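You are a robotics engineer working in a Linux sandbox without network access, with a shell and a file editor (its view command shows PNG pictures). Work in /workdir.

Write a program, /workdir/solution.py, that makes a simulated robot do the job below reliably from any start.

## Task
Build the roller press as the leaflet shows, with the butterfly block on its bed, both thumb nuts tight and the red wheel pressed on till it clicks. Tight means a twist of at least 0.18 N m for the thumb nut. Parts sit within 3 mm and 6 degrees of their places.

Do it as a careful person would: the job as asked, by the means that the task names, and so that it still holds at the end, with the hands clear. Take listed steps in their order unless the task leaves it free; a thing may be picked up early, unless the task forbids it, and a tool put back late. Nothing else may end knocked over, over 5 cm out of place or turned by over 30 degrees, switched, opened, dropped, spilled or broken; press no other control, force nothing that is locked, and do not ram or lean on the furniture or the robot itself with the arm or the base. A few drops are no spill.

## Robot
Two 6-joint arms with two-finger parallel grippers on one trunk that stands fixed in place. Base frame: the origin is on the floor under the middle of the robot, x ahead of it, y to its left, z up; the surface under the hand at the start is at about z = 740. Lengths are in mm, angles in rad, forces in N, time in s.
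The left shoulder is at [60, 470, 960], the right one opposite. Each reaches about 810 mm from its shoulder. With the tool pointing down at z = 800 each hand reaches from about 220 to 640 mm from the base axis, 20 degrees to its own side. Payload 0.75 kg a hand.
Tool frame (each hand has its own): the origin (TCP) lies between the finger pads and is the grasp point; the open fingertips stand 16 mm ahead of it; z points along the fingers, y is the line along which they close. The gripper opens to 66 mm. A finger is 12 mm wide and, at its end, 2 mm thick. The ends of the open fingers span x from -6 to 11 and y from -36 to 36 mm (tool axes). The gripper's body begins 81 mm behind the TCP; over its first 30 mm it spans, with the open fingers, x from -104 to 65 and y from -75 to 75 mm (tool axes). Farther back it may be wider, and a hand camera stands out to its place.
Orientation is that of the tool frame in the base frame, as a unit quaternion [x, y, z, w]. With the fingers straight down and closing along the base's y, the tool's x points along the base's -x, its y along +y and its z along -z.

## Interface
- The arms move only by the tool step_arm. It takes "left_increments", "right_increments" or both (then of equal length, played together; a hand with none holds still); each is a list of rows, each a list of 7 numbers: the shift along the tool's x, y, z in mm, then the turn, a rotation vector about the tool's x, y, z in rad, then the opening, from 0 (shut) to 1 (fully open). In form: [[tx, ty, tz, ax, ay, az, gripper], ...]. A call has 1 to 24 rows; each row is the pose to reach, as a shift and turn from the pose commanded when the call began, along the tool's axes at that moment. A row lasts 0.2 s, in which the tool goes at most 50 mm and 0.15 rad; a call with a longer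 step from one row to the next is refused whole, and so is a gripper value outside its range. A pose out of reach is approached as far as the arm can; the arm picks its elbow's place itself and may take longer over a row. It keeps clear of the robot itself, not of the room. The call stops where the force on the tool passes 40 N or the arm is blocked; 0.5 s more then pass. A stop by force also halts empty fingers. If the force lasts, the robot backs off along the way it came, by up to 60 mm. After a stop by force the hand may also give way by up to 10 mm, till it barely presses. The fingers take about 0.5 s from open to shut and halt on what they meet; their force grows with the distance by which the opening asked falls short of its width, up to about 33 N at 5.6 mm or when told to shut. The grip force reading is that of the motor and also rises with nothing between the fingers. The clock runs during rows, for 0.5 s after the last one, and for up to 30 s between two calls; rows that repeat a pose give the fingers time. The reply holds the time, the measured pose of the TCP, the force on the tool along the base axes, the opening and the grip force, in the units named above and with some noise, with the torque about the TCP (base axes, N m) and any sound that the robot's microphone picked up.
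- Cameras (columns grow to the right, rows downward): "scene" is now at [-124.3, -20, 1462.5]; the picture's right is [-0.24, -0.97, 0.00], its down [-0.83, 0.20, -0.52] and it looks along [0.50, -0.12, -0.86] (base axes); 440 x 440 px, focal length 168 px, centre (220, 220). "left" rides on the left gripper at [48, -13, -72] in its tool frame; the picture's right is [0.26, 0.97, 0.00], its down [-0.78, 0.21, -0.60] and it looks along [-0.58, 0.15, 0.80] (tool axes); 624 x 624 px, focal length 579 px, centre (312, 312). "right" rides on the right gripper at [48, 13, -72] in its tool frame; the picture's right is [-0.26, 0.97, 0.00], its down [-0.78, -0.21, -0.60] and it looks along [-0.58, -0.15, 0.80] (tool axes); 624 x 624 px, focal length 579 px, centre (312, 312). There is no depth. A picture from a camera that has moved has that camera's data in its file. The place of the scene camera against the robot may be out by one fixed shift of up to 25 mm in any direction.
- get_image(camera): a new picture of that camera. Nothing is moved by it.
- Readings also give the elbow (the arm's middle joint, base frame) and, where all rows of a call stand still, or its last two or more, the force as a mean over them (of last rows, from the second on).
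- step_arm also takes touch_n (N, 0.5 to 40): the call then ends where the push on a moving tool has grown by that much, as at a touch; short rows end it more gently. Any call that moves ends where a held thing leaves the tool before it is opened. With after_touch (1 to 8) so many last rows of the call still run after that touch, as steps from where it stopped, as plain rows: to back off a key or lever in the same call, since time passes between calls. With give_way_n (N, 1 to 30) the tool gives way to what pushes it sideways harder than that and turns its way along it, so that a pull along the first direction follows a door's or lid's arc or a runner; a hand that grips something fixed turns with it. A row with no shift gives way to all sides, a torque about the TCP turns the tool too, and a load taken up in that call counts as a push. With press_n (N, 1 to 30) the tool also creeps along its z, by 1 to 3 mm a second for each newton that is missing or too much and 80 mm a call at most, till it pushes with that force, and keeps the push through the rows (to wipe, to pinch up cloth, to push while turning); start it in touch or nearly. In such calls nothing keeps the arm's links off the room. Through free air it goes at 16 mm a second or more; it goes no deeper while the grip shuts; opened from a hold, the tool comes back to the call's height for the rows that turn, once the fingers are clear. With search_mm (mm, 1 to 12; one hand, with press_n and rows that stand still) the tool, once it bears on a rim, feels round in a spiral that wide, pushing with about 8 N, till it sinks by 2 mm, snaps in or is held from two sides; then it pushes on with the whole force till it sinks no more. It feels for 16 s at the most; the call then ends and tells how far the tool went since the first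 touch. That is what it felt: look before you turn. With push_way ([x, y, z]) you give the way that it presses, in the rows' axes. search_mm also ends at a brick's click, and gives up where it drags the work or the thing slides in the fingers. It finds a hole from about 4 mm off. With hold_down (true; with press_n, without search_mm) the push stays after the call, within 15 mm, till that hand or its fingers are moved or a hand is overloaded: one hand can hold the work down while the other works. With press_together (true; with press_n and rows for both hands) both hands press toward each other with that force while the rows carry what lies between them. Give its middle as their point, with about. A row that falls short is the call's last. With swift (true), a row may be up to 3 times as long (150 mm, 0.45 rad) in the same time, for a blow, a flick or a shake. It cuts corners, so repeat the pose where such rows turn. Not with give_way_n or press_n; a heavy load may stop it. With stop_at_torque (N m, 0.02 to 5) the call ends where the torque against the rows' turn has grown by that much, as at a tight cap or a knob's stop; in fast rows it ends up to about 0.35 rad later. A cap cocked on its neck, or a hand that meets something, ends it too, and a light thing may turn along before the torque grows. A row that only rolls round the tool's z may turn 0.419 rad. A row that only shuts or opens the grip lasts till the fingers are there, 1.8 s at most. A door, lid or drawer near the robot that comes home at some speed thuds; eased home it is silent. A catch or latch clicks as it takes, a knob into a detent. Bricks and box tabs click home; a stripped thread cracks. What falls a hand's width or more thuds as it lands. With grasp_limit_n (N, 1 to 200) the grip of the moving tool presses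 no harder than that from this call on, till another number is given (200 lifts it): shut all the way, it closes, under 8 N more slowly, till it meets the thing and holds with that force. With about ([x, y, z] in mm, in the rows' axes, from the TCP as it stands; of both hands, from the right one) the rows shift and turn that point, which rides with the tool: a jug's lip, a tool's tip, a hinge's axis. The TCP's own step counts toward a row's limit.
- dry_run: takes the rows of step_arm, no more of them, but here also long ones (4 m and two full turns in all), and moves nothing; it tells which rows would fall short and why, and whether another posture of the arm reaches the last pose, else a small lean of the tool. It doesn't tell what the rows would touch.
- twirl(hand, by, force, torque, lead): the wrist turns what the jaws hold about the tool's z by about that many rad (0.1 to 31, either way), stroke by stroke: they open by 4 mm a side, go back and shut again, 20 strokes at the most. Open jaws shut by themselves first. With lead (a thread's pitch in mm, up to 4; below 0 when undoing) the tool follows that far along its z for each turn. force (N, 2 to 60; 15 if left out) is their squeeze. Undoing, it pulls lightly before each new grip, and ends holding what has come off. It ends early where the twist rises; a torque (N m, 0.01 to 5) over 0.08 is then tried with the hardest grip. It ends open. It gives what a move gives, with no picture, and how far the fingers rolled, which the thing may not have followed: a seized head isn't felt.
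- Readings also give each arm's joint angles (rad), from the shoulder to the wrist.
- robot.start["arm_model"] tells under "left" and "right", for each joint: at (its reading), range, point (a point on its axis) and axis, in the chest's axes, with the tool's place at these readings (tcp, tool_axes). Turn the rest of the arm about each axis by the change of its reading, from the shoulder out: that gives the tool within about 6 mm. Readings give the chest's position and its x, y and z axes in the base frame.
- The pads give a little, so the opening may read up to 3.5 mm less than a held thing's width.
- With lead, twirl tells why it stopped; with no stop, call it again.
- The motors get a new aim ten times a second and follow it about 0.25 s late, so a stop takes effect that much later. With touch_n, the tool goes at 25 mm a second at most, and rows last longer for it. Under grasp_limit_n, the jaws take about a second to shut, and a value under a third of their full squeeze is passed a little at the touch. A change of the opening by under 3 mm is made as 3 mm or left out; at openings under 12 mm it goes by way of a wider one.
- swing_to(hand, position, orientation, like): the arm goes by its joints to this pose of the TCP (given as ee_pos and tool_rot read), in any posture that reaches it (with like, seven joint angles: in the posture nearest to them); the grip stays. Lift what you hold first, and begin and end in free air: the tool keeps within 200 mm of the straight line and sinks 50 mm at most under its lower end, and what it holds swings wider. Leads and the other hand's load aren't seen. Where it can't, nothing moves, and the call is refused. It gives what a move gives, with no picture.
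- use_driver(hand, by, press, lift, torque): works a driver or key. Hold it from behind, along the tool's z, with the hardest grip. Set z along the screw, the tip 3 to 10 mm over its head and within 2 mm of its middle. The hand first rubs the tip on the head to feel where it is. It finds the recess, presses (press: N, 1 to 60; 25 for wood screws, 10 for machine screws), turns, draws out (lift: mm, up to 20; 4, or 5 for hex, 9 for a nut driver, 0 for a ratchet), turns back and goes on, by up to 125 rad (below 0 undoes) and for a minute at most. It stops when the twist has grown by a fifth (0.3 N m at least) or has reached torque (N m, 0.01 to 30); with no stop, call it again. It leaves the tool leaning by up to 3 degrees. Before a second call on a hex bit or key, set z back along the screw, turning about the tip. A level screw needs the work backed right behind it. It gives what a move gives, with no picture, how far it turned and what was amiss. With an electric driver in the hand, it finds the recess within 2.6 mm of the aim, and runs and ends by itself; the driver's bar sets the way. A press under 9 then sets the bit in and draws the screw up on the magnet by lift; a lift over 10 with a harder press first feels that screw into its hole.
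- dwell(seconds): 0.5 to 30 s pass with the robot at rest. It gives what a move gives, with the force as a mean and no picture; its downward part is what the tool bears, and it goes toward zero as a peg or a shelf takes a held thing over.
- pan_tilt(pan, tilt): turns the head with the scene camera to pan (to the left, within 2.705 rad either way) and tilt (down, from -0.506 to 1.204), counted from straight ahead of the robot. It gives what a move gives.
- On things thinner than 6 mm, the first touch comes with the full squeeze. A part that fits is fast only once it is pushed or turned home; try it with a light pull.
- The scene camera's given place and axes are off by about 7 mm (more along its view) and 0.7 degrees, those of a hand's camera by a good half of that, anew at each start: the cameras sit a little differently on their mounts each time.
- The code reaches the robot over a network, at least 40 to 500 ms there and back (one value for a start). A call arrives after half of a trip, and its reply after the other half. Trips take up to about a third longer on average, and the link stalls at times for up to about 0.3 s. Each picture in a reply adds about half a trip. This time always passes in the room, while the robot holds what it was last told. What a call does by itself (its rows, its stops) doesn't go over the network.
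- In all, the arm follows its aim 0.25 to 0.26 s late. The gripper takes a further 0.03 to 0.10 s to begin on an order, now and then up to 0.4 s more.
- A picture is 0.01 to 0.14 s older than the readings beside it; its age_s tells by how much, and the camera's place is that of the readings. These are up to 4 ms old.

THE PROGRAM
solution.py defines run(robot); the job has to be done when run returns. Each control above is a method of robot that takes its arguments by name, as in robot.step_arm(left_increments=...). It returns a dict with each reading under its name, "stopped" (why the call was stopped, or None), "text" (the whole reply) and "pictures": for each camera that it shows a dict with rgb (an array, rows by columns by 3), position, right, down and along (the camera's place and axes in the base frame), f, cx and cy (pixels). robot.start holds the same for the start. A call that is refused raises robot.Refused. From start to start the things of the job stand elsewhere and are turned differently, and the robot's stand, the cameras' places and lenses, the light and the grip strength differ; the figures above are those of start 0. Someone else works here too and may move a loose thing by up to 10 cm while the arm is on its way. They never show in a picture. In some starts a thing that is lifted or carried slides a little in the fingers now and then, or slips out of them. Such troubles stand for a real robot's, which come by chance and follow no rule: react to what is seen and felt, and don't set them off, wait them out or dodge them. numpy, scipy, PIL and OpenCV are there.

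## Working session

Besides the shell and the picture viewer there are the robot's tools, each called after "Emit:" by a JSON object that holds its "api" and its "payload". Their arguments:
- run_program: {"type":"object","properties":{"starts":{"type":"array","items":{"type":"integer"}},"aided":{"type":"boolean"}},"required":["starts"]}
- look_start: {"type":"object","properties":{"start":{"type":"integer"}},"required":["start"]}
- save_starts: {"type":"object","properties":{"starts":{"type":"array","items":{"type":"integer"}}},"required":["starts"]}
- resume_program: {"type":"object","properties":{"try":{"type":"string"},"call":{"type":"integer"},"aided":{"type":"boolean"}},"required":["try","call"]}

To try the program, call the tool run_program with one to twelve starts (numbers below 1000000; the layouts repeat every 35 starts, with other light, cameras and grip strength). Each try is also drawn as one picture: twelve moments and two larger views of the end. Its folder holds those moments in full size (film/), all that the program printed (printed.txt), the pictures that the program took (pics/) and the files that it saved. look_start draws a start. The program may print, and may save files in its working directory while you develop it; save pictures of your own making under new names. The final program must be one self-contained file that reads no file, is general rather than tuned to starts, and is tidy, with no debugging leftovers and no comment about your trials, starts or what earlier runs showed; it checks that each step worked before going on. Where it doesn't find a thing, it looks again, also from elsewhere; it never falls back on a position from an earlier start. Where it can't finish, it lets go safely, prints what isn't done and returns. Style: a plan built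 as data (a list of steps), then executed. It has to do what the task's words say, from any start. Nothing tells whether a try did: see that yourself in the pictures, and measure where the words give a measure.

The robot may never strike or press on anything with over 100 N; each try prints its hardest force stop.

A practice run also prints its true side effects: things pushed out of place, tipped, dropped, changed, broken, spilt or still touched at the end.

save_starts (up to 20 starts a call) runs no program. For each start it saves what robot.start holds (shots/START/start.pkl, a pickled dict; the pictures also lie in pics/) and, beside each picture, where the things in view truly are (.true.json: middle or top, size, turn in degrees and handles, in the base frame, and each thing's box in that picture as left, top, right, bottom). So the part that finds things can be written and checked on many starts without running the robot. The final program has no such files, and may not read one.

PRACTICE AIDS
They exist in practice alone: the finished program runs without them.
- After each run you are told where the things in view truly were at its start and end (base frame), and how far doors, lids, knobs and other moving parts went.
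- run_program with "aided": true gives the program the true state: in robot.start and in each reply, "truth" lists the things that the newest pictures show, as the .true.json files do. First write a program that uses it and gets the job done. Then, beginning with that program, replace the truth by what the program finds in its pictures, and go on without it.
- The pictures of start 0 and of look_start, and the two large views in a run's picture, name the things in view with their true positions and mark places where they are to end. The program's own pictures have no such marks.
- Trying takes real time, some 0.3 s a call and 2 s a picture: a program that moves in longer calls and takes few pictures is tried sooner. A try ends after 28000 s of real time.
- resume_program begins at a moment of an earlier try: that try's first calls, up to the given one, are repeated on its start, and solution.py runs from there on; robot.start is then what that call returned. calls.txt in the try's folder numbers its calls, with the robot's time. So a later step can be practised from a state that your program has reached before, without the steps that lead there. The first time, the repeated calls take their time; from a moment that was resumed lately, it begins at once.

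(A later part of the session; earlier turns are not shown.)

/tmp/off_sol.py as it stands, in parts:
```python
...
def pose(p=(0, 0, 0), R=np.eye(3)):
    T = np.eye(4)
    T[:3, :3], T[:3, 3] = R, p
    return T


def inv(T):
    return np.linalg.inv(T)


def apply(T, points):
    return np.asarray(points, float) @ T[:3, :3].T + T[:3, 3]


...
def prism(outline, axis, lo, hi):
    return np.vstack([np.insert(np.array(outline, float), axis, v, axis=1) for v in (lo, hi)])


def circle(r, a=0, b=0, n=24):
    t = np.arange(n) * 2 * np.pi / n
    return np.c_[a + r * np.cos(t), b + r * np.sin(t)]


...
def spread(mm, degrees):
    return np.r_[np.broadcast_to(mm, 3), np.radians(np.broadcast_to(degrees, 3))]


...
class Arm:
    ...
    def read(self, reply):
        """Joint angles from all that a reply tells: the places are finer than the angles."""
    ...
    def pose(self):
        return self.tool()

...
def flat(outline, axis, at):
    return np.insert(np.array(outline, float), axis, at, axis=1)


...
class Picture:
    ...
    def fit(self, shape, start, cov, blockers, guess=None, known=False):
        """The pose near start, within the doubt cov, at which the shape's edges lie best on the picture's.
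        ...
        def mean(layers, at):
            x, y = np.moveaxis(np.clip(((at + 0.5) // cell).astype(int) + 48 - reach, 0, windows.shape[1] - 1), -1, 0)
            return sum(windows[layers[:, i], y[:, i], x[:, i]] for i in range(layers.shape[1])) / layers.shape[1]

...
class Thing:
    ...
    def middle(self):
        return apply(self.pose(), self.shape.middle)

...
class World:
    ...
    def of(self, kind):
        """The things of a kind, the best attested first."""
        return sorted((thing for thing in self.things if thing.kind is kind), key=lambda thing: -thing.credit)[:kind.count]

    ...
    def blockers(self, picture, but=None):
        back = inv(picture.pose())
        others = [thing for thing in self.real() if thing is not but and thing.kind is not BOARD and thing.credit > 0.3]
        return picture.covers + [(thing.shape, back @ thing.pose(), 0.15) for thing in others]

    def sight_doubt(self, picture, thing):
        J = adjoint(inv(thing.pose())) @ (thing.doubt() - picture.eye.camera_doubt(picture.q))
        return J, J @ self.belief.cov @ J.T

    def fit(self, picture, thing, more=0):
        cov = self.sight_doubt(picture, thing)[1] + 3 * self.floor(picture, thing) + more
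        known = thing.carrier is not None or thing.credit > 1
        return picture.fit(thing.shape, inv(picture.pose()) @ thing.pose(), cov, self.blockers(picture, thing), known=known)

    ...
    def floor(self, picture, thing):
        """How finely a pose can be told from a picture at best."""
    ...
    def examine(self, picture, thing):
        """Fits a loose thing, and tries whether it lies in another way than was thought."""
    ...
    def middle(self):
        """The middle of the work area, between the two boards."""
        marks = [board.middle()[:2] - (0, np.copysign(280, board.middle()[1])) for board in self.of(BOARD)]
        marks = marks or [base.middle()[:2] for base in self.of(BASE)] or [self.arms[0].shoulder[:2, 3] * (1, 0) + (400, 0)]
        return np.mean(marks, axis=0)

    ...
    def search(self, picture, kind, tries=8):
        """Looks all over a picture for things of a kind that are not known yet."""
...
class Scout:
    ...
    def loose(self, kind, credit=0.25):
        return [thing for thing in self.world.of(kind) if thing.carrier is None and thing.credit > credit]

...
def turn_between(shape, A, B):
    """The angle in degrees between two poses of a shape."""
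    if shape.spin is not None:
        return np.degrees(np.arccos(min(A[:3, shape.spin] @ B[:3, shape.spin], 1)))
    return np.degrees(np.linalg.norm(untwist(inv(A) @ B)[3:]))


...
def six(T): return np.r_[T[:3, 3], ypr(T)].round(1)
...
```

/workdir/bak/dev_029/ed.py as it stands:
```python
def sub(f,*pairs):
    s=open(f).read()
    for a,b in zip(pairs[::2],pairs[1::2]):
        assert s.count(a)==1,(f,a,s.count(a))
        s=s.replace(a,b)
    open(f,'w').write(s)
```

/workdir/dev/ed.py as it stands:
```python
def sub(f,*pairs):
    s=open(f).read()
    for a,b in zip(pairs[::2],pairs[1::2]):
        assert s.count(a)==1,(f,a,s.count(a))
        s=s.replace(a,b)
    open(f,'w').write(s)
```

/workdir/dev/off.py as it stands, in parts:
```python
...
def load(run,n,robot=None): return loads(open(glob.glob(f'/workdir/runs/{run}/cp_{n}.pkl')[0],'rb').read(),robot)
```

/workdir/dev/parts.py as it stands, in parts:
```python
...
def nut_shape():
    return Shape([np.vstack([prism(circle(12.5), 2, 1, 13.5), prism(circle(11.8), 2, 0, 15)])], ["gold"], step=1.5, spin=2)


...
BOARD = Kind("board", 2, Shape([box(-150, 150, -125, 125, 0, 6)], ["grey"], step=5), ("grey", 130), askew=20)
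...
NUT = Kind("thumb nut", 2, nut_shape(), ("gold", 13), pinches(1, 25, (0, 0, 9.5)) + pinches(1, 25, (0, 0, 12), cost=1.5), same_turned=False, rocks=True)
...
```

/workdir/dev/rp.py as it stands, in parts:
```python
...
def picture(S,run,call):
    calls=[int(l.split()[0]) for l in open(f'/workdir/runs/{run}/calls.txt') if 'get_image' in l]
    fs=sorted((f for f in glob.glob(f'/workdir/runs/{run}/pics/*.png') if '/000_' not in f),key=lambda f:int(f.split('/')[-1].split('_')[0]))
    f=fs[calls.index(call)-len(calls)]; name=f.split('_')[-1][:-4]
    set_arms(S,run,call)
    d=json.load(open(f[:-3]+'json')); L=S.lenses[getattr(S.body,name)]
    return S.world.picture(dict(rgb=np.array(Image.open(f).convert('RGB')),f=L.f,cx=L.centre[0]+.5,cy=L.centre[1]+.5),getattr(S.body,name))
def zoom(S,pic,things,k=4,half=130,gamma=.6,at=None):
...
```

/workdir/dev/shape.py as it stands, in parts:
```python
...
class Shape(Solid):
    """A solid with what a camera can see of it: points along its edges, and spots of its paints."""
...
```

View /tmp/a.png

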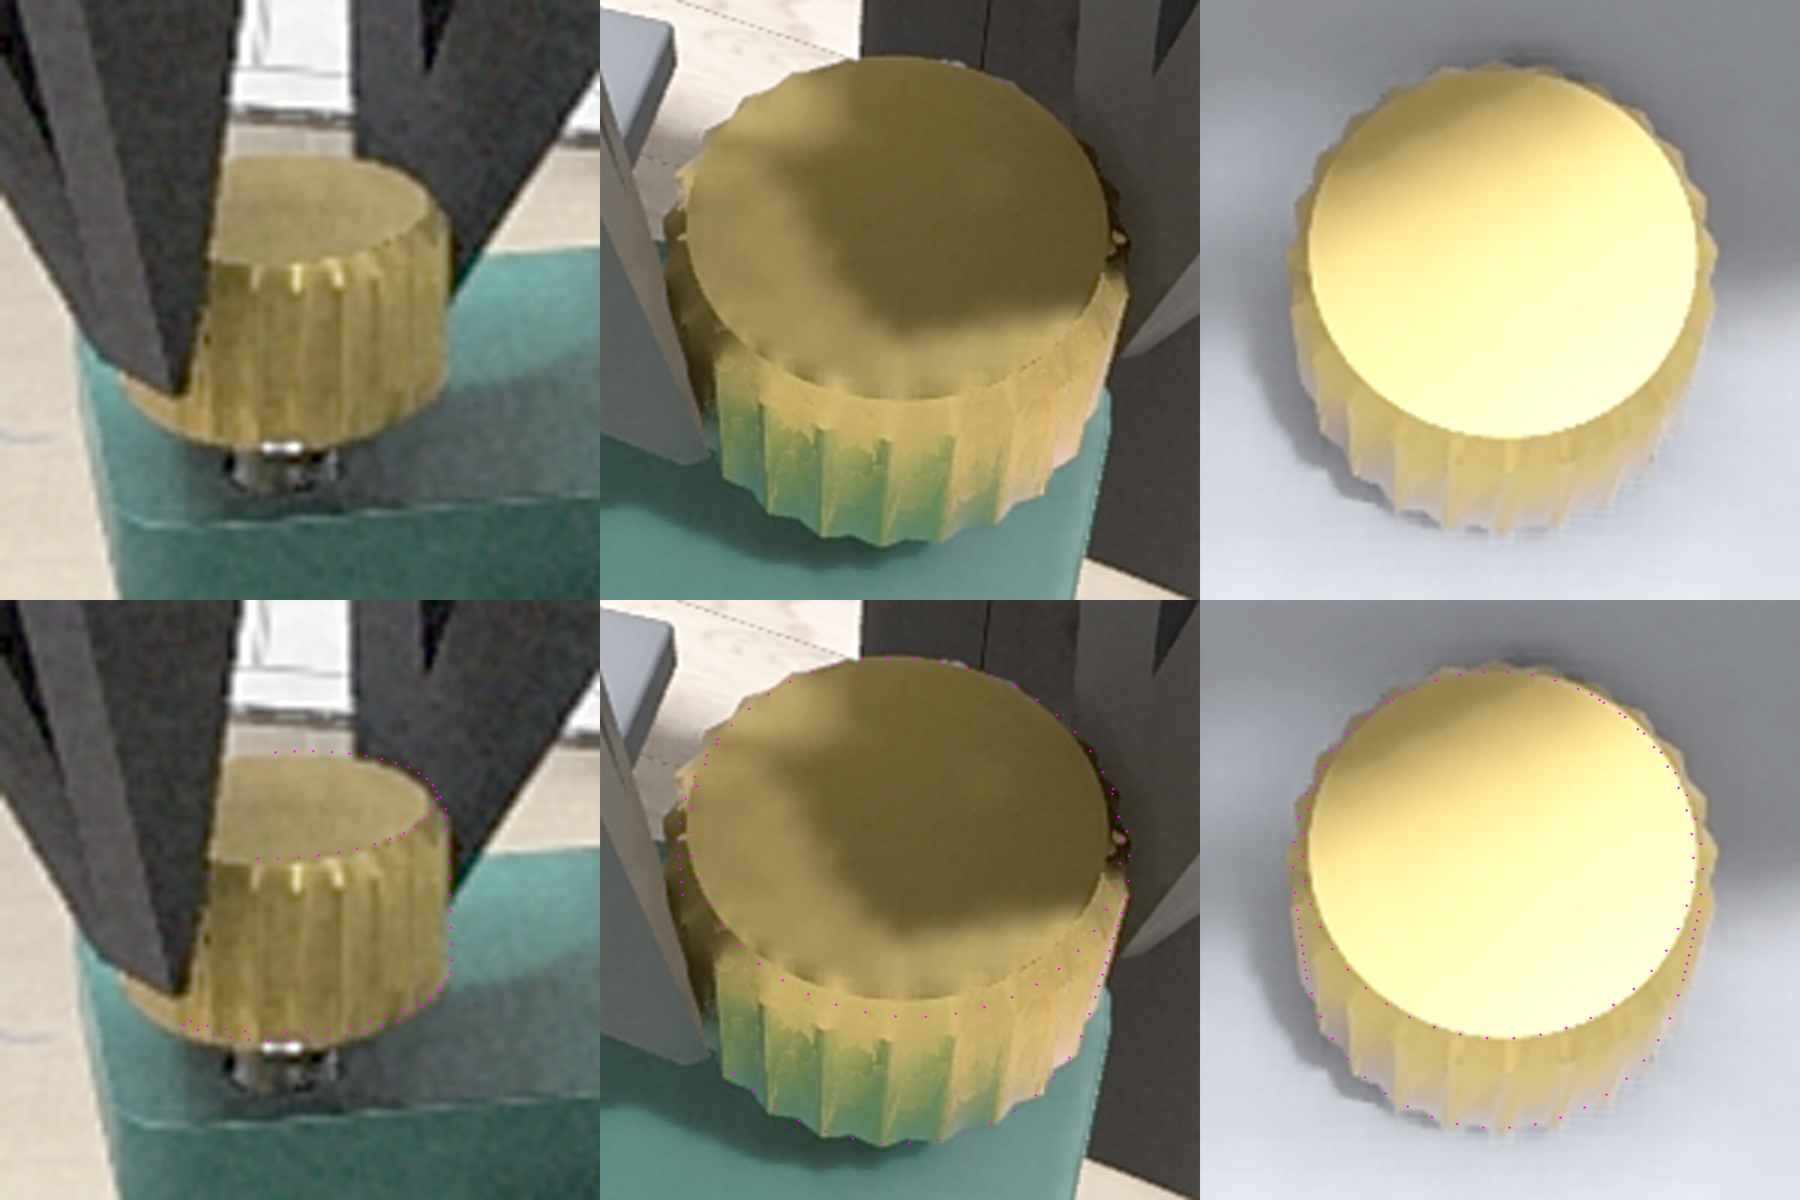

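```bash
cd /workdir/dev; sed -n 76,118p shape.py; cat > /tmp/nutset.py <<'E'
exec(open('rp.py').read())
import re
SAMPLES=[]
for run in ('029_start7','029_start11','029_start26'):
    log=open(f'/workdir/runs/{run}/log.txt').read().split('\n')
    num=lambda l:int(l[1:].split()[0])
    for i,l in enumerate(log):
        if 'CHECKPOINT before screw' in l or 'CHECKPOINT thumb nut' in l:
            calls=[num(x) for x in log[i-5:i] if ' see ' in x and 'thumb' in x]
            if not calls: continue
            for c in calls:
                S=load(run,num(l)); nut=S.step.thing
                pic=picture(S,run,c)
                if nut.carrier in S.body.arms: pass
                cov=S.world.sight_doubt(pic,nut)[1]+3*S.world.floor(pic,nut)
                SAMPLES.append((f'{run[4:]}:{c}',pic,inv(pic.pose())@nut.pose(),cov+np.diag(spread(.4,.7)**2),S.world.blockers(pic,nut)))
print(len(SAMPLES))
E
cat > /tmp/t.py <<'E'
exec(open('/tmp/nutset.py').read())
def mk(rt,rb,ch,h,r0,c0): return Shape([np.vstack([prism(circle(rb), 2, c0, h-ch), flat(circle(rt),2,h),flat(circle(r0),2,0)])], ["gold"], step=1.5, spin=2)
def score(p,show=False):
    sh=mk(*p); fs=[pic.fit(sh,T,cov,b,known=True) for n,pic,T,cov,b in SAMPLES]
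    if show: print(' '.join(f'{f.edges*100:.0f}' if f else '-' for f in fs))
    return np.mean([f.edges-0.005*f.surprise for f in fs if f])
print([s[0] for s in SAMPLES])
p=np.array([11.8,12.5,1.5,15,11.8,1]); print(score(p,1))
p=np.array([11.2,12.3,1.5,15,11.8,.5]); best=score(p,1); print(best)
for d in (.3,.15,.15):
    for k in range(6):
        for s in (-1,1):
            while True:
                q=p.copy(); q[k]+=s*d
                if q[5]<0.05 or q[4]>q[1]: break
                v=score(q)
                if v>best: best,p=v,q
                else: break
    print(p,best)
score(p,1)
E
python3 - < /tmp/t.py
```

```text
        rows = self.edges
        turn = np.radians(np.arange(5, 360, 10))[:, None, None]
        ring = rows[:, 0] + 0.05 * (np.cos(turn) * rows[:, 2] + np.sin(turn) * np.cross(rows[:, 1], rows[:, 2]))
        filled = np.mean([self.distance(points) < 1e-4 for points in ring], axis=0)
        smooth = (rows[:, 2] * rows[:, 3]).sum(1) > 0.9
        rows = rows[np.where(smooth, filled < 0.52, (abs(filled - 0.5) > 0.07) & (filled < 0.93))]
        rows = rows[np.unique((rows[:, 0] / (0.3 * step)).round(), axis=0, return_index=True)[1]]
        solid = len(rows)
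        for line, normal, _ in marks:
            flat = [(a, b, normal, -np.array(normal)) for a, b in zip(line, np.roll(line, 1, axis=0))]
            rows = np.vstack([rows, self._sample(flat, step)])
        self.drawn = np.arange(len(rows)) >= solid
        self.points, self.along, self.n1, self.n2 = rows.transpose(1, 0, 2)
        self.smooth = (self.n1 * self.n2).sum(1) > 0.9
        self.spots, self.facing, owner = self.skin(600)
        self.paint = np.array(paints, dtype=object)[np.minimum(owner, len(paints) - 1)]
        for line, normal, paint in marks:
            across = np.flatnonzero(np.array(normal) == 0)
            outline = line[:, across].astype(np.float32)
            inside = [cv2.pointPolygonTest(outline, tuple(spot[across]), False) > 0 for spot in self.spots]
            self.paint[inside & (self.facing @ normal > 0.9)] = paint
        self._views = {}

    def edges_from(self, eye):
        """The edge points that show from the eye, and for each whether it lies on the outline."""
        f1, f2 = ((eye - self.points) * self.n1).sum(1), ((eye - self.points) * self.n2).sum(1)
        k = np.flatnonzero(np.where(self.smooth, f1 * f2 < 0, (f1 > 0) | ((f2 > 0) & ~self.drawn)))
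        k = k[~self.hides(eye, self.points[k])]
        return k, f1[k] * f2[k] < 0

    def spots_from(self, eye):
        slant = (unit(eye - self.spots) * self.facing).sum(1)
        k = np.flatnonzero((slant > np.linspace(0.1, 0.9, len(slant))) & (self.paint != ""))
        return k[~self.hides(eye, self.spots[k])]

    def glance(self, eye):
        """A few edge points and spots that show from about there; kept for the next time."""
        key = tuple(np.round(unit(eye - self.middle) * 7))
        if key not in self._views:
            edges, outline = self.edges_from(eye)
            order = np.argsort(np.random.default_rng(0).random(len(edges)) * np.where(outline, 0.4, 1))
            self._views[key] = np.resize(edges[order], 80), np.resize(self.spots_from(eye), 30)
        return self._views[key]
46
['start7:744', 'start7:746', 'start7:747', 'start7:827', 'start7:838', 'start7:839', 'start7:864', 'start7:866', 'start7:867', 'start7:1013', 'start7:1014', 'start7:1037', 'start7:1038', 'start7:1088', 'start7:1089', 'start11:705', 'start11:707', 'start11:708', 'start11:792', 'start11:799', 'start11:800', 'start11:833', 'start11:835', 'start11:836', 'start11:981', 'start11:982', 'start11:1003', 'start11:1004', 'start11:1018', 'start11:1019', 'start26:888', 'start26:890', 'start26:891', 'start26:971', 'start26:978', 'start26:979', 'start26:1000', 'start26:1002', 'start26:1003', 'start26:1163', 'start26:1164', 'start26:1179', 'start26:1186', 'start26:1187', 'start26:1223', 'start26:1224']
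58 69 59 52 43 61 54 74 57 81 58 73 57 81 66 58 83 52 52 84 57 59 71 63 26 59 79 61 83 61 59 69 62 47 75 60 56 76 54 82 57 19 73 51 71 51
0.6002094976253438
56 69 59 54 40 64 54 74 60 76 59 72 59 74 60 67 78 61 50 76 57 57 70 60 27 62 78 60 76 65 53 68 58 47 70 66 44 64 59 79 57 18 66 60 64 54
0.573677177773163
[11.2 12.6  1.8 14.4 12.4  1.7] 0.6300177662168484
[11.2  12.6   1.8  14.4  12.25  1.7 ] 0.6352241386925769
[11.2  12.6   1.8  14.55 12.1   1.7 ] 0.6396166013704565
66 73 71 73 43 68 60 72 77 80 62 75 68 81 72 73 80 67 67 85 62 71 76 70 28 67 78 72 85 67 67 69 69 58 79 70 69 60 71 81 61 13 73 63 71 60
```

```bash
cd /workdir/dev; python3 - <<'E'
import json,glob
for f in glob.glob('/workdir/shots/3/pics/*scene*.true.json'):
    d=json.load(open(f)); d=d if isinstance(d,list) else d.get('things',d)
    print([t for t in d if 'nut' in t['name']][:1])
E
cat > /tmp/t.py <<'E'
exec(open('/tmp/nutset.py').read())
def mk(rt,rb,ch,h,c0,r0): return Shape([np.vstack([prism(circle(rb), 2, c0, h-1.9*ch), flat(circle(rb-.3*ch),2,h-.85*ch), flat(circle(rt),2,h),flat(circle(r0),2,0)])], ["gold"], step=1.5, spin=2)
def score(p,show=False):
    sh=mk(*p); fs=[pic.fit(sh,T,cov+np.diag(spread((.3,.3,.8),1)**2),b,known=True) for n,pic,T,cov,b in SAMPLES]
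    if show:
        print(' '.join(f'{f.edges*100:.0f}' if f else '-' for f in fs))
        print(' '.join(f'{(inv(s[2])@f.T)[2,3]:.1f}' if f else '-' for f,s in zip(fs,SAMPLES)))
    return np.mean([f.edges-0.005*f.surprise for f in fs if f])
for h in (14,14.5,15):
  p=np.array([11.2,12.5,1.3,h,1,12]); best=score(p); print(best)
  for d in (.3,.12):
    for k in (0,1,2,4,5):
        for s in (-1,1):
            while True:
                q=p.copy(); q[k]+=s*d
                if q[4]<0.05 or q[5]>q[1]: break
                v=score(q)
                if v>best: best,p=v,q
                else: break
  print(p,best)
  score(p,1)
E
python3 - < /tmp/t.py
```

```text
[{'name': 'thumb nut', 'centre': [329.0, -386.0, 753.0], 'size': [25.0, 25.0, 15.0], 'yaw': -72.0, 'tilt': 0, 'foot_top_z': [746.0, 761.0], 'box': [287, 203, 294, 210]}]
46
0.6627323229859572
[11.2  12.5   1.3  14.    0.58 12.3 ] 0.6795029889261499
68 75 75 75 77 73 64 78 75 84 68 75 68 88 80 78 86 68 68 88 63 71 83 74 25 69 68 74 86 71 73 72 77 58 78 70 76 74 72 84 64 20 74 64 75 59
4.0 3.5 4.1 4.0 0.7 5.6 3.2 5.3 3.4 4.8 5.1 3.9 3.7 3.7 6.0 3.8 4.2 3.8 4.3 6.1 6.6 3.1 4.5 3.5 4.4 5.5 5.3 3.5 4.4 5.5 3.2 5.3 3.0 4.3 3.8 6.1 2.8 -1.8 3.2 3.8 5.5 -3.0 6.5 2.8 3.9 4.8
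0.6763976898564887
[11.2  12.5   1.3  14.5   1.42 11.88] 0.6959584337026057
67 77 75 76 76 74 64 80 77 85 68 77 69 88 80 81 88 68 68 88 63 74 81 75 37 70 75 76 88 72 75 77 78 58 81 70 75 74 74 84 66 17 77 64 76 59
3.7 2.6 3.7 3.6 0.3 5.2 2.7 4.5 3.1 4.2 4.6 3.8 3.5 3.1 5.6 3.5 3.2 3.5 3.8 5.6 6.1 2.9 3.4 3.2 -2.7 4.8 3.4 3.2 3.9 5.2 2.8 3.9 2.7 3.9 3.0 5.6 2.4 -3.9 2.9 3.1 4.9 1.4 5.2 2.4 3.3 4.4
0.6690263896990919
[11.2  12.5   1.3  15.    1.48 11.88] 0.6920308475263406
67 79 75 76 70 73 64 79 75 82 67 79 69 86 80 78 84 67 67 86 63 70 78 72 37 68 88 74 85 71 74 76 78 58 78 70 75 78 71 85 64 16 75 63 72 58
3.0 0.4 3.0 3.0 -0.2 4.6 2.5 2.4 2.3 2.9 4.1 2.5 2.7 1.8 5.0 2.7 1.3 2.8 3.2 4.2 5.6 2.1 1.4 2.4 5.7 4.5 0.7 2.5 2.7 4.5 2.2 1.5 2.0 3.3 1.6 5.0 1.8 -5.6 2.2 1.2 4.5 0.0 2.4 1.8 1.6 3.8
```

```bash
cd /workdir/dev; cat > /tmp/t.py <<'E'
exec(open('/tmp/nutset.py').read())
def mk(rt,rb,ch,h,c0,r0): return Shape([np.vstack([prism(circle(rb), 2, c0, h-1.9*ch), flat(circle(rb-.3*ch),2,h-.85*ch), flat(circle(rt),2,h),flat(circle(r0),2,0)])], ["gold"], step=1.5, spin=2)
def score(p):
    sh=mk(*p); fs=[pic.fit(sh,T,cov+np.diag(spread((.3,.3,.8),1)**2),b,known=True) for n,pic,T,cov,b in SAMPLES]
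    mid=np.array([0,0,7.5]); rows=[]
    for f,s in zip(fs,SAMPLES):
        if f and f.edges>.5:
            a,b=apply(s[2],mid),apply(f.T,mid); d=np.linalg.norm(a)
            across=(b-a*np.linalg.norm(b)/d)@s[2][:3,2]
            rows.append((d,100*(np.linalg.norm(b)/d-1),across,turn_between(sh,s[2],f.T),f.edges))
    rows=np.array(rows)
    print(p,'near',np.median(rows[rows[:,0]<150],0),'far',np.median(rows[rows[:,0]>150],0))
for p in ([11.2,12.5,1.3,15,1.4,11.9],[11.5,12.8,1.3,15,1.4,12.2],[11.5,12.7,1.3,15,1.,12.2],[11.5,12.9,1.3,15,1.4,12.2],[11.6,12.9,1.3,15,1.4,12.2],[11.4,12.8,1.3,15,1.4,12.2]): score(p)
E
python3 - < /tmp/t.py
```

```text
46
[11.2, 12.5, 1.3, 15, 1.4, 11.9] near [103.23  -3.1    0.06   1.68   0.7 ] far [279.59  -1.8   -0.17   1.11   0.79]
[11.5, 12.8, 1.3, 15, 1.4, 12.2] near [103.23  -1.     0.08   1.53   0.71] far [279.59  -0.31  -0.2    1.07   0.8 ]
[11.5, 12.7, 1.3, 15, 1.0, 12.2] near [103.23  -1.01   0.08   1.78   0.66] far [279.59  -0.63  -0.31   1.07   0.76]
[11.5, 12.9, 1.3, 15, 1.4, 12.2] near [103.23  -0.63   0.09   1.44   0.64] far [279.59  -0.33  -0.35   1.42   0.72]
[11.6, 12.9, 1.3, 15, 1.4, 12.2] near [103.23  -0.28   0.08   1.6    0.71] far [279.59  -0.34  -0.22   1.04   0.77]
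[11.4, 12.8, 1.3, 15, 1.4, 12.2] near [103.23  -1.35   0.08   1.58   0.63] far [279.59  -0.39  -0.26   1.44   0.75]
```

```bash
cd /workdir/dev; cat > /tmp/t.py <<'E'
from ed import sub
sub('parts.py','''    return Shape([np.vstack([prism(circle(12.5), 2, 1, 13.5), prism(circle(11.8), 2, 0, 15)])], ["gold"], step=1.5, spin=2)''',
'''    rings = ((12.25, 0), (12.85, 1.4), (12.85, 12.5), (12.45, 13.9), (11.55, 15))
    return Shape([np.vstack([flat(circle(radius), 2, z) for radius, z in rings])], ["gold"], step=1.5, spin=2)''')
E
python3 - < /tmp/t.py; cat off.py | head -20; cat > /tmp/t.py <<'E'
exec(open('rp.py').read())
run='029_start30'
S=load(run,738); nut=sorted(S.loose(NUT),key=lambda t:t.middle()[1])[0]
print(six(nut.pose()),nut.credit,np.sqrt(np.diag(S.belief.cov)[nut.place.at]))
for c in (741,745,747):
    pic=picture(S,run,c); f=S.world.examine(pic,nut); print(c,f.edges,f.paint,six(nut.pose()))
for b in S.world.of(BOARD): print(six(b.pose()), apply(inv(b.pose()),nut.middle()))
E
python3 - < /tmp/t.py; grep -h "took" ../runs/02[89]_start*/log.txt | awk '{print $4}' | sort -n | awk '{printf "%s ",$1}' | fold -w 200 | head -12
```

```text
"""Offline: exec the current dev build and load a checkpoint:  exec(open('off.py').read()); S=load('018',125)"""
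import glob,os,sys
os.environ["OPENBLAS_NUM_THREADS"]="1"
import build as _b
_b.build('geo belief arm body shape parts sight world reach layout scout hands job x_dev'.split(),out='/tmp/off_sol.py')
exec(compile(open('/tmp/off_sol.py').read(),'/tmp/off_sol.py','exec'))
def load(run,n,robot=None): return loads(open(glob.glob(f'/workdir/runs/{run}/cp_{n}.pkl')[0],'rb').read(),robot)
[ 367.1 -539.5  740.2   -1.8   -5.4  -80.3] 0.7587717972690988 [1.62 2.22 2.24 0.01 0.01 0.35]
741 0.6996575035587468 0.9869459867477417 [ 368.9 -538.9  747.3    1.1   -0.9  -80.3]
745 0.676763592639423 0.9130919575691223 [ 368.8 -539.2  747.4    0.6   -0.4  -80.3]
747 0.6967983884895699 0.9779319763183594 [ 368.8 -539.   746.7    0.6   -0.5  -80.3]
[ 479.9 -415.8  739.8   -0.     0.    -0.5] [-110.12 -124.17   14.41]
[438.3 138.7 739.8   0.   -0.   -0.6] [ -62.08 -678.41   14.8 ]
10.8 10.8 10.8 10.8 10.8 10.8 10.8 10.8 10.9 10.9 10.9 10.9 10.9 11.0 11.0 11.0 11.1 11.1 11.1 11.1 11.2 11.2 11.2 11.2 11.2 11.2 11.2 11.4 11.4 11.4 12.4 13.3 13.3 13.3 13.3 13.3 13.3 13.3 13.3 13.3 
13.3 13.3 13.4 13.4 13.5 13.5 13.5 13.5 13.5 13.5 13.5 13.6 20.1 20.1 20.1 20.1 20.2 20.2 20.2 20.2 20.2 20.2 20.2 20.2 20.2 20.2 20.3 20.3 20.4 20.4 20.4 20.4 20.4 20.4 20.4 20.4 20.4 20.4 20.4 20.5 
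20.5 20.5 20.5 20.5 20.5 20.5 20.5 20.5 20.6 20.6 20.6 20.6 20.6 20.6 20.6 20.6 20.6 20.6 20.7 20.7 20.7 20.7 20.7 20.7 20.7 24.5 24.5 24.6 24.6 24.6 24.6 24.6 24.8 24.8 24.8 24.8 24.9 24.9 24.9 24.9 
24.9 24.9 24.9 24.9 25.0 25.0 25.1 25.2 25.2 25.2 25.2 27.4 28.6 28.9 29.1 29.1 29.1 29.1 29.2 29.2 29.2 29.2 29.2 29.2 29.2 29.2 29.2 29.2 29.2 29.2 29.2 29.2 29.2 29.2 29.3 29.4 29.4 29.4 29.4 29.6 
34.7 34.8 34.8 34.8 34.8 34.9 35.0 35.0 38.9 39.0 40.7 40.7 40.8 40.8 48.2 48.3 48.3 48.4 48.4 48.9 48.9 49.0 49.0 49.0 49.4 49.4 49.5 49.5 49.5 49.5 49.5 49.5 49.6 49.6 49.6 49.7 49.7 49.7 55.1 55.1 
55.2 55.2 55.2 55.2 55.2 55.2 55.2 55.3 55.3 55.3 55.4 55.4 55.4 55.4 55.4 55.4 55.4 55.4 55.4 55.4 55.4 55.4 55.4 55.4 55.4 55.5 55.5 55.5 55.5 55.5 55.5 55.6 55.6 55.6 55.6 
```

```bash
cd /workdir/dev; cat > /tmp/t.py <<'E'
import re,glob,collections,numpy as np
D=collections.defaultdict(list)
for f in glob.glob('/workdir/runs/029_start*/log.txt'):
    for l in open(f):
        if ' see ' in l or ' exam ' in l:
            for n,e,s in re.findall(r'([a-z]+) *e(\d+) p\d+ s(\d+)',l):
                if int(s)>25: D[n[:5] if ' see ' in l else 'X'+l.split()[3]+n[:3]].append(int(e))
for k,v in sorted(D.items()): print(k,len(v),np.percentile(v,[5,25,50,75]))
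exec(open('rp.py').read())
ims=[]
S=load('029_start7',1137); w=S.steps[15].thing
for c in (1136,1137):
    pic=picture(S,'029_start7',c); ims+=zoom(S,pic,[w,S.steps[4].thing],k=2 if c==1137 else 4,half=200 if c==1137 else 100)
Image.fromarray(np.vstack([np.hstack(ims[::2]),np.hstack(ims[1::2])])).resize((1400,1400)).save('/tmp/a.png')
E
python3 - < /tmp/t.py
```

```text
Xbasebas 4 [78.  78.  78.5 79.5]
Xbearingbea 19 [60.6 66.5 68.  72. ]
Xbedbed 3 [70.6 73.  76.  76. ]
Xbedres 10 [46.35 48.75 54.   56.75]
Xbridgebri 4 [89.   89.   89.5  90.75]
Xbutterflyblo 4 [63.15 63.75 65.   66.25]
Xcheekche 10 [79.  82.5 85.5 86. ]
Xdriverol 6 [60.25 61.25 62.   67.25]
Xpressureblo 15 [48.9 68.5 72.  75.5]
Xthumbnut 11 [48. 56. 60. 64.]
Xtoprol 4 [77.45 79.25 82.   85.5 ]
Xwheelwhe 8 [56.1  60.75 64.5  67.75]
base 512 [68.55 74.   79.   83.  ]
beari 121 [56. 65. 70. 74.]
bed 90 [62.9 68.  73.  77. ]
bridg 58 [81.1  86.   88.   90.75]
butte 52 [58.   62.75 65.5  72.  ]
cheek 274 [64. 74. 79. 82.]
drive 89 [48.2 66.  71.  76. ]
press 116 [54.75 61.   65.5  70.  ]
r 317 [51. 58. 67. 74.]
thumb 177 [47. 52. 60. 76.]
wheel 100 [49.95 53.   57.   65.  ]
```

View /tmp/a.png

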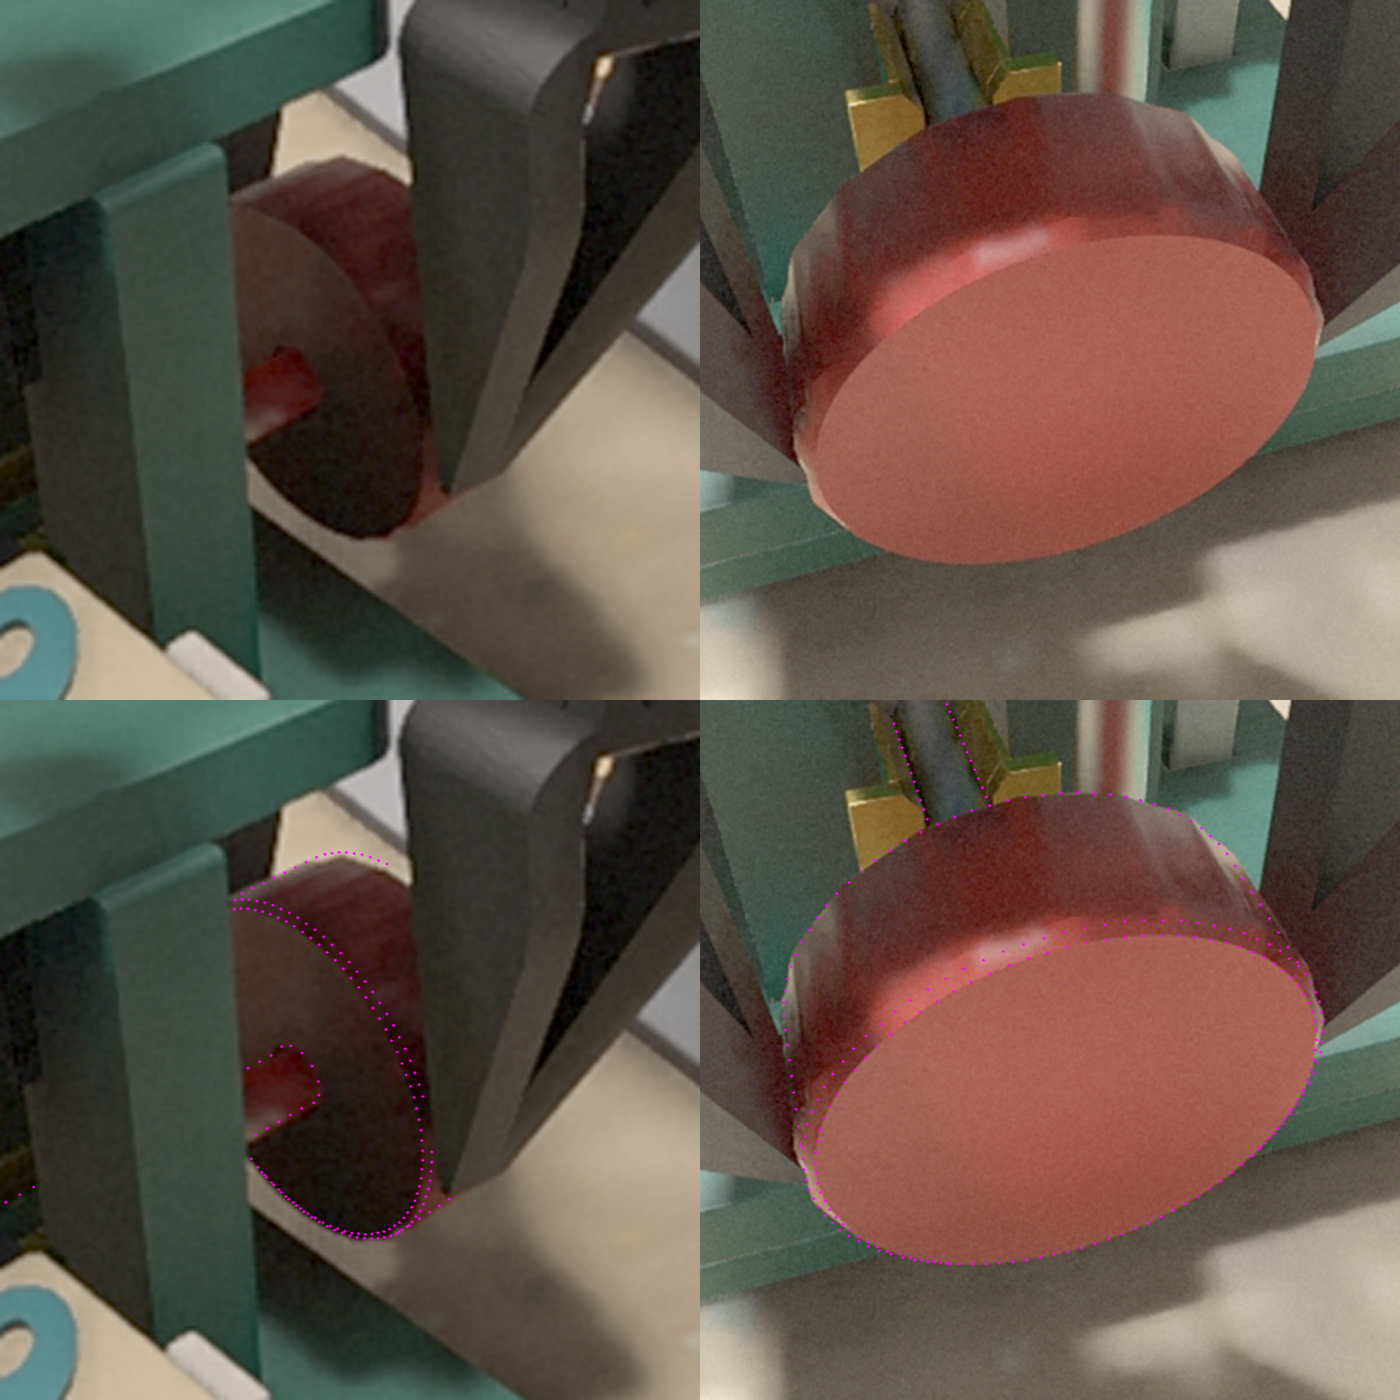

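```bash
cd /workdir/dev; cat > /tmp/t.py <<'E'
import re
for run in ('029_start7','029_start11','029_start26'):
    print('==',run); out=[]
    for l in open(f'/workdir/runs/{run}/log.txt'):
        if 'STEP' in l and 'nut' in l: out.append('\n'+l.strip()+'\n')
        m=re.search(r'roll (\S+) q (\S+) tw (\S+) w (\S+) F (\S+) (\S+) (\S+) \| (\S+) (\S+) (\S+)',l)
        if m: out.append(f'{float(m[2]):.1f}:{-100*float(m[3]):.0f}'); z=m[10]; w=m[4]; xy=m[8]+','+m[9]
        if 'stroke' in l: out.append(f'[pad {xy},{z} w{w}]')
        m=re.search(r'see . .*thumb.* off (\S+) (\S+) (\S+)',l)
        if m and out and out[-1].startswith('[pad'): out.append(f'z={m[3]}\n')
        if 'DONE thumb' in l: out.append(l.strip())
    print(' '.join(out))
E
python3 - < /tmp/t.py
```

```text
== 029_start7

[722 1333] STEP 13 thumb nut
 -1.6:5 -0.5:2 0.6:-0 1.7:6 2.8:6 [pad -0.4,0.5,13.9 w24.6] z=6.5
 -1.7:2 -0.6:-2 0.6:1 1.7:1 2.8:7 [pad -0.4,0.2,11.6 w24.3] z=5.3
 -1.7:3 -0.6:5 0.6:2 1.7:4 2.8:6 [pad -0.7,0.3,11.5 w24.6] z=4.3
 -1.7:6 -0.6:2 0.5:-2 1.7:2 2.8:4 [pad -0.1,0.6,10.6 w24.9] z=3.0
 -1.7:7 -0.6:2 0.6:4 1.7:-2 2.8:4 [pad -0.2,0.9,8.7 w24.6] z=1.9
 [839 1532] DONE thumb nut off 0.0 -0.2 2.0 -2.8 1.0 -0.1 
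[839 1532] STEP 14 thumb nut
 -1.4:2 -0.3:3 0.8:4 2.0:6 2.8:5 [pad -2.0,-0.8,15.9 w24.6] z=7.1
 -1.7:-1 -0.6:0 0.6:3 1.7:-1 2.8:5 [pad -0.2,-0.8,12.6 w24.6] z=5.4
 -1.7:6 -0.6:-2 0.6:3 1.7:6 2.8:7 [pad 0.4,-1.3,10.9 w24.9] z=4.5
 -1.7:8 -0.6:6 0.6:2 1.7:4 2.8:4 [pad -1.7,-0.4,10.6 w25.2] z=3.3
 -1.7:2 -0.6:2 0.5:8 1.7:6 2.8:3 [pad -0.8,-0.9,12.4 w24.6] z=2.3
 -1.7:10 -0.6:8 0.6:0 1.7:9 2.8:1 [pad -0.2,-1.2,6.7 w24.6] z=1.2
 -1.7:6 -0.6:4 0.6:5 1.7:4 2.7:46 [pad -0.4,-0.6,7.9 w24.6] z=0.5
 -2.3:34 -2.0:5 -1.5:36 [pad -5.4,-7.5,6.0 w23.7] z=0.5
 [pad -5.4,-7.5,6.0 w23.7] z=0.2
 [1014 1832] DONE thumb nut off -0.1 -0.2 -0.4 -1.8 0.1 0.0 
[1014 1832] STEP 13 thumb nut
 -1.6:5 -0.5:4 0.6:-0 1.7:2 2.8:3 [pad -2.9,2.2,14.4 w25.2] z=0.6
 -1.7:7 -0.6:9 0.5:7 1.7:14 2.2:21 2.4:20 2.6:22 2.8:20 [pad 0.3,0.1,6.1 w24.3] z=-0.2
 -2.6:21 -2.5:39 -2.2:28 [pad 0.4,0.3,5.9 w24.6] z=-0.1
 [1089 1967] DONE thumb nut off 0.0 0.1 -0.4 -2.2 1.6 -0.1
== 029_start11

[681 1138] STEP 13 thumb nut
 -1.6:4 -0.4:2 0.7:4 1.8:5 2.8:3 [pad 1.6,0.1,14.9 w24.4] z=6.8
 -1.7:4 -0.6:4 0.6:2 1.7:5 2.8:0 [pad 0.2,-0.1,12.4 w25.0] z=5.3
 -1.7:2 -0.6:0 0.6:2 1.7:4 2.8:2 [pad 1.9,-0.1,14.4 w24.6] z=4.2
 -1.7:1 -0.6:4 0.6:-2 1.7:2 2.8:3 [pad 0.4,-0.1,10.5 w24.6] z=3.1
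 -1.7:6 -0.6:5 0.5:5 1.7:4 2.8:2 [pad 0.5,-0.3,10.6 w25.0] z=2.3
 [800 1335] DONE thumb nut off 0.0 -0.1 1.9 1.3 -0.5 0.1 
[800 1335] STEP 14 thumb nut
 
[803 1343] STEP 14 thumb nut
 
[807 1353] STEP 14 thumb nut
 
[811 1361] STEP 14 thumb nut
 -1.5:-1 -0.4:3 0.7:-0 1.9:5 2.8:3 [pad -0.0,-0.1,13.8 w24.4] z=6.6
 -1.7:4 -0.6:1 0.5:7 1.7:-0 2.8:5 [pad 0.9,-0.6,12.9 w24.6] z=5.7
 -1.7:10 -1.1:2 0.0:-2 1.1:2 2.2:-2 2.8:3 [pad 0.5,0.0,10.7 w25.2] z=4.6
 -1.7:9 -0.6:0 0.6:1 1.7:7 2.8:3 [pad 1.6,-0.3,8.4 w24.6] z=3.3
 -1.7:8 -0.6:5 0.5:2 1.6:2 2.8:3 [pad 0.1,-0.1,7.9 w24.6] z=2.3
 -1.7:6 -0.6:6 0.6:3 1.7:7 2.8:1 [pad 2.8,-1.0,7.6 w25.2] z=1.1
 -1.7:3 -0.6:2 0.6:6 1.7:13 2.2:12 2.8:6 [pad 1.5,-1.0,6.4 w24.6] z=0.6
 -2.3:11 -1.7:30 -1.5:24 -1.3:21 -1.1:22 -0.9:25 -0.7:23 -0.5:35 [pad -1.0,0.2,5.9 w24.6] z=-0.0
 [982 1629] DONE thumb nut off -0.3 0.6 -0.1 1.9 0.8 0.1 
[982 1629] STEP 13 thumb nut
 -1.6:7 -0.5:10 0.1:17 0.6:25 0.8:32 1.0:32 [pad 0.8,-0.8,6.4 w24.4] z=1.6
 [1019 1689] DONE thumb nut off 0.0 0.1 1.1 1.6 1.0 -0.1
== 029_start26

[865 1358] STEP 13 thumb nut
 -1.5:7 -0.4:2 0.7:6 1.9:1 2.8:1 [pad 0.4,0.5,14.7 w24.8] z=7.3
 -1.7:5 -0.5:3 0.6:2 1.7:3 2.8:7 [pad 0.9,-0.2,12.9 w24.6] z=5.5
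 -1.7:2 -0.6:4 0.6:1 1.7:7 2.8:4 [pad 0.6,-0.1,10.4 w25.1] z=4.8
 -1.7:6 -0.6:7 0.6:2 1.7:1 2.8:4 [pad 0.6,-0.4,9.2 w24.6] z=3.2
 -1.7:3 -0.6:3 0.5:5 1.7:2 2.8:2 [pad -0.7,-0.2,9.7 w24.6] z=2.0
 [979 1549] DONE thumb nut off 0.1 -0.5 1.8 1.3 0.3 -0.2 
[979 1549] STEP 14 thumb nut
 -1.5:4 -0.3:2 0.8:1 1.9:6 2.8:4 [pad -0.0,0.5,13.9 w24.4] z=6.4
 -1.7:10 -1.1:8 0.0:3 1.1:6 2.2:3 2.8:6 [pad -0.9,0.4,13.6 w24.8] z=5.1
 -1.7:4 -0.6:2 0.6:0 1.7:2 2.8:1 [pad 0.6,0.0,11.0 w24.8] z=4.3
 -1.7:4 -0.6:6 0.6:4 1.7:6 2.8:2 [pad 1.2,-0.4,10.6 w24.6] z=3.2
 -1.7:4 -0.6:0 0.6:0 1.7:6 2.8:7 [pad 0.7,-0.0,9.6 w24.8] z=2.2
 -1.7:7 -0.6:-2 0.5:-2 1.6:3 2.7:5 [pad 0.9,0.0,8.4 w24.8] z=0.9
 -1.7:10 -0.6:6 0.5:-4 1.7:8 2.8:8 [pad 0.3,0.1,6.1 w24.6] z=-0.3
 -1.7:20 -1.5:31 -1.3:22 [pad 2.8,3.2,5.8 w24.4] z=-0.0
 -2.6:32 -2.4:22 -2.2:13 [pad 0.0,2.7,5.5 w24.4] z=0.1
 [pad 0.0,2.7,5.5 w24.4] z=-0.0
 [1164 1826] DONE thumb nut off -0.4 -0.1 0.0 -0.0 -1.0 0.0 
[1164 1826] STEP 13 thumb nut
 -1.5:8 -0.4:3 0.8:8 1.9:16 2.4:15 2.8:18 [pad -0.0,-0.2,10.6 w24.6] z=1.7
 -2.3:22 -2.1:14 -1.5:23 -1.3:24 -1.1:23 -0.9:25 -0.7:25 -0.5:28 [pad 0.8,-0.4,7.7 w24.4] z=1.7
 [1224 1926] DONE thumb nut off 0.1 -0.1 0.6 -1.8 -1.3 -0.3
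```

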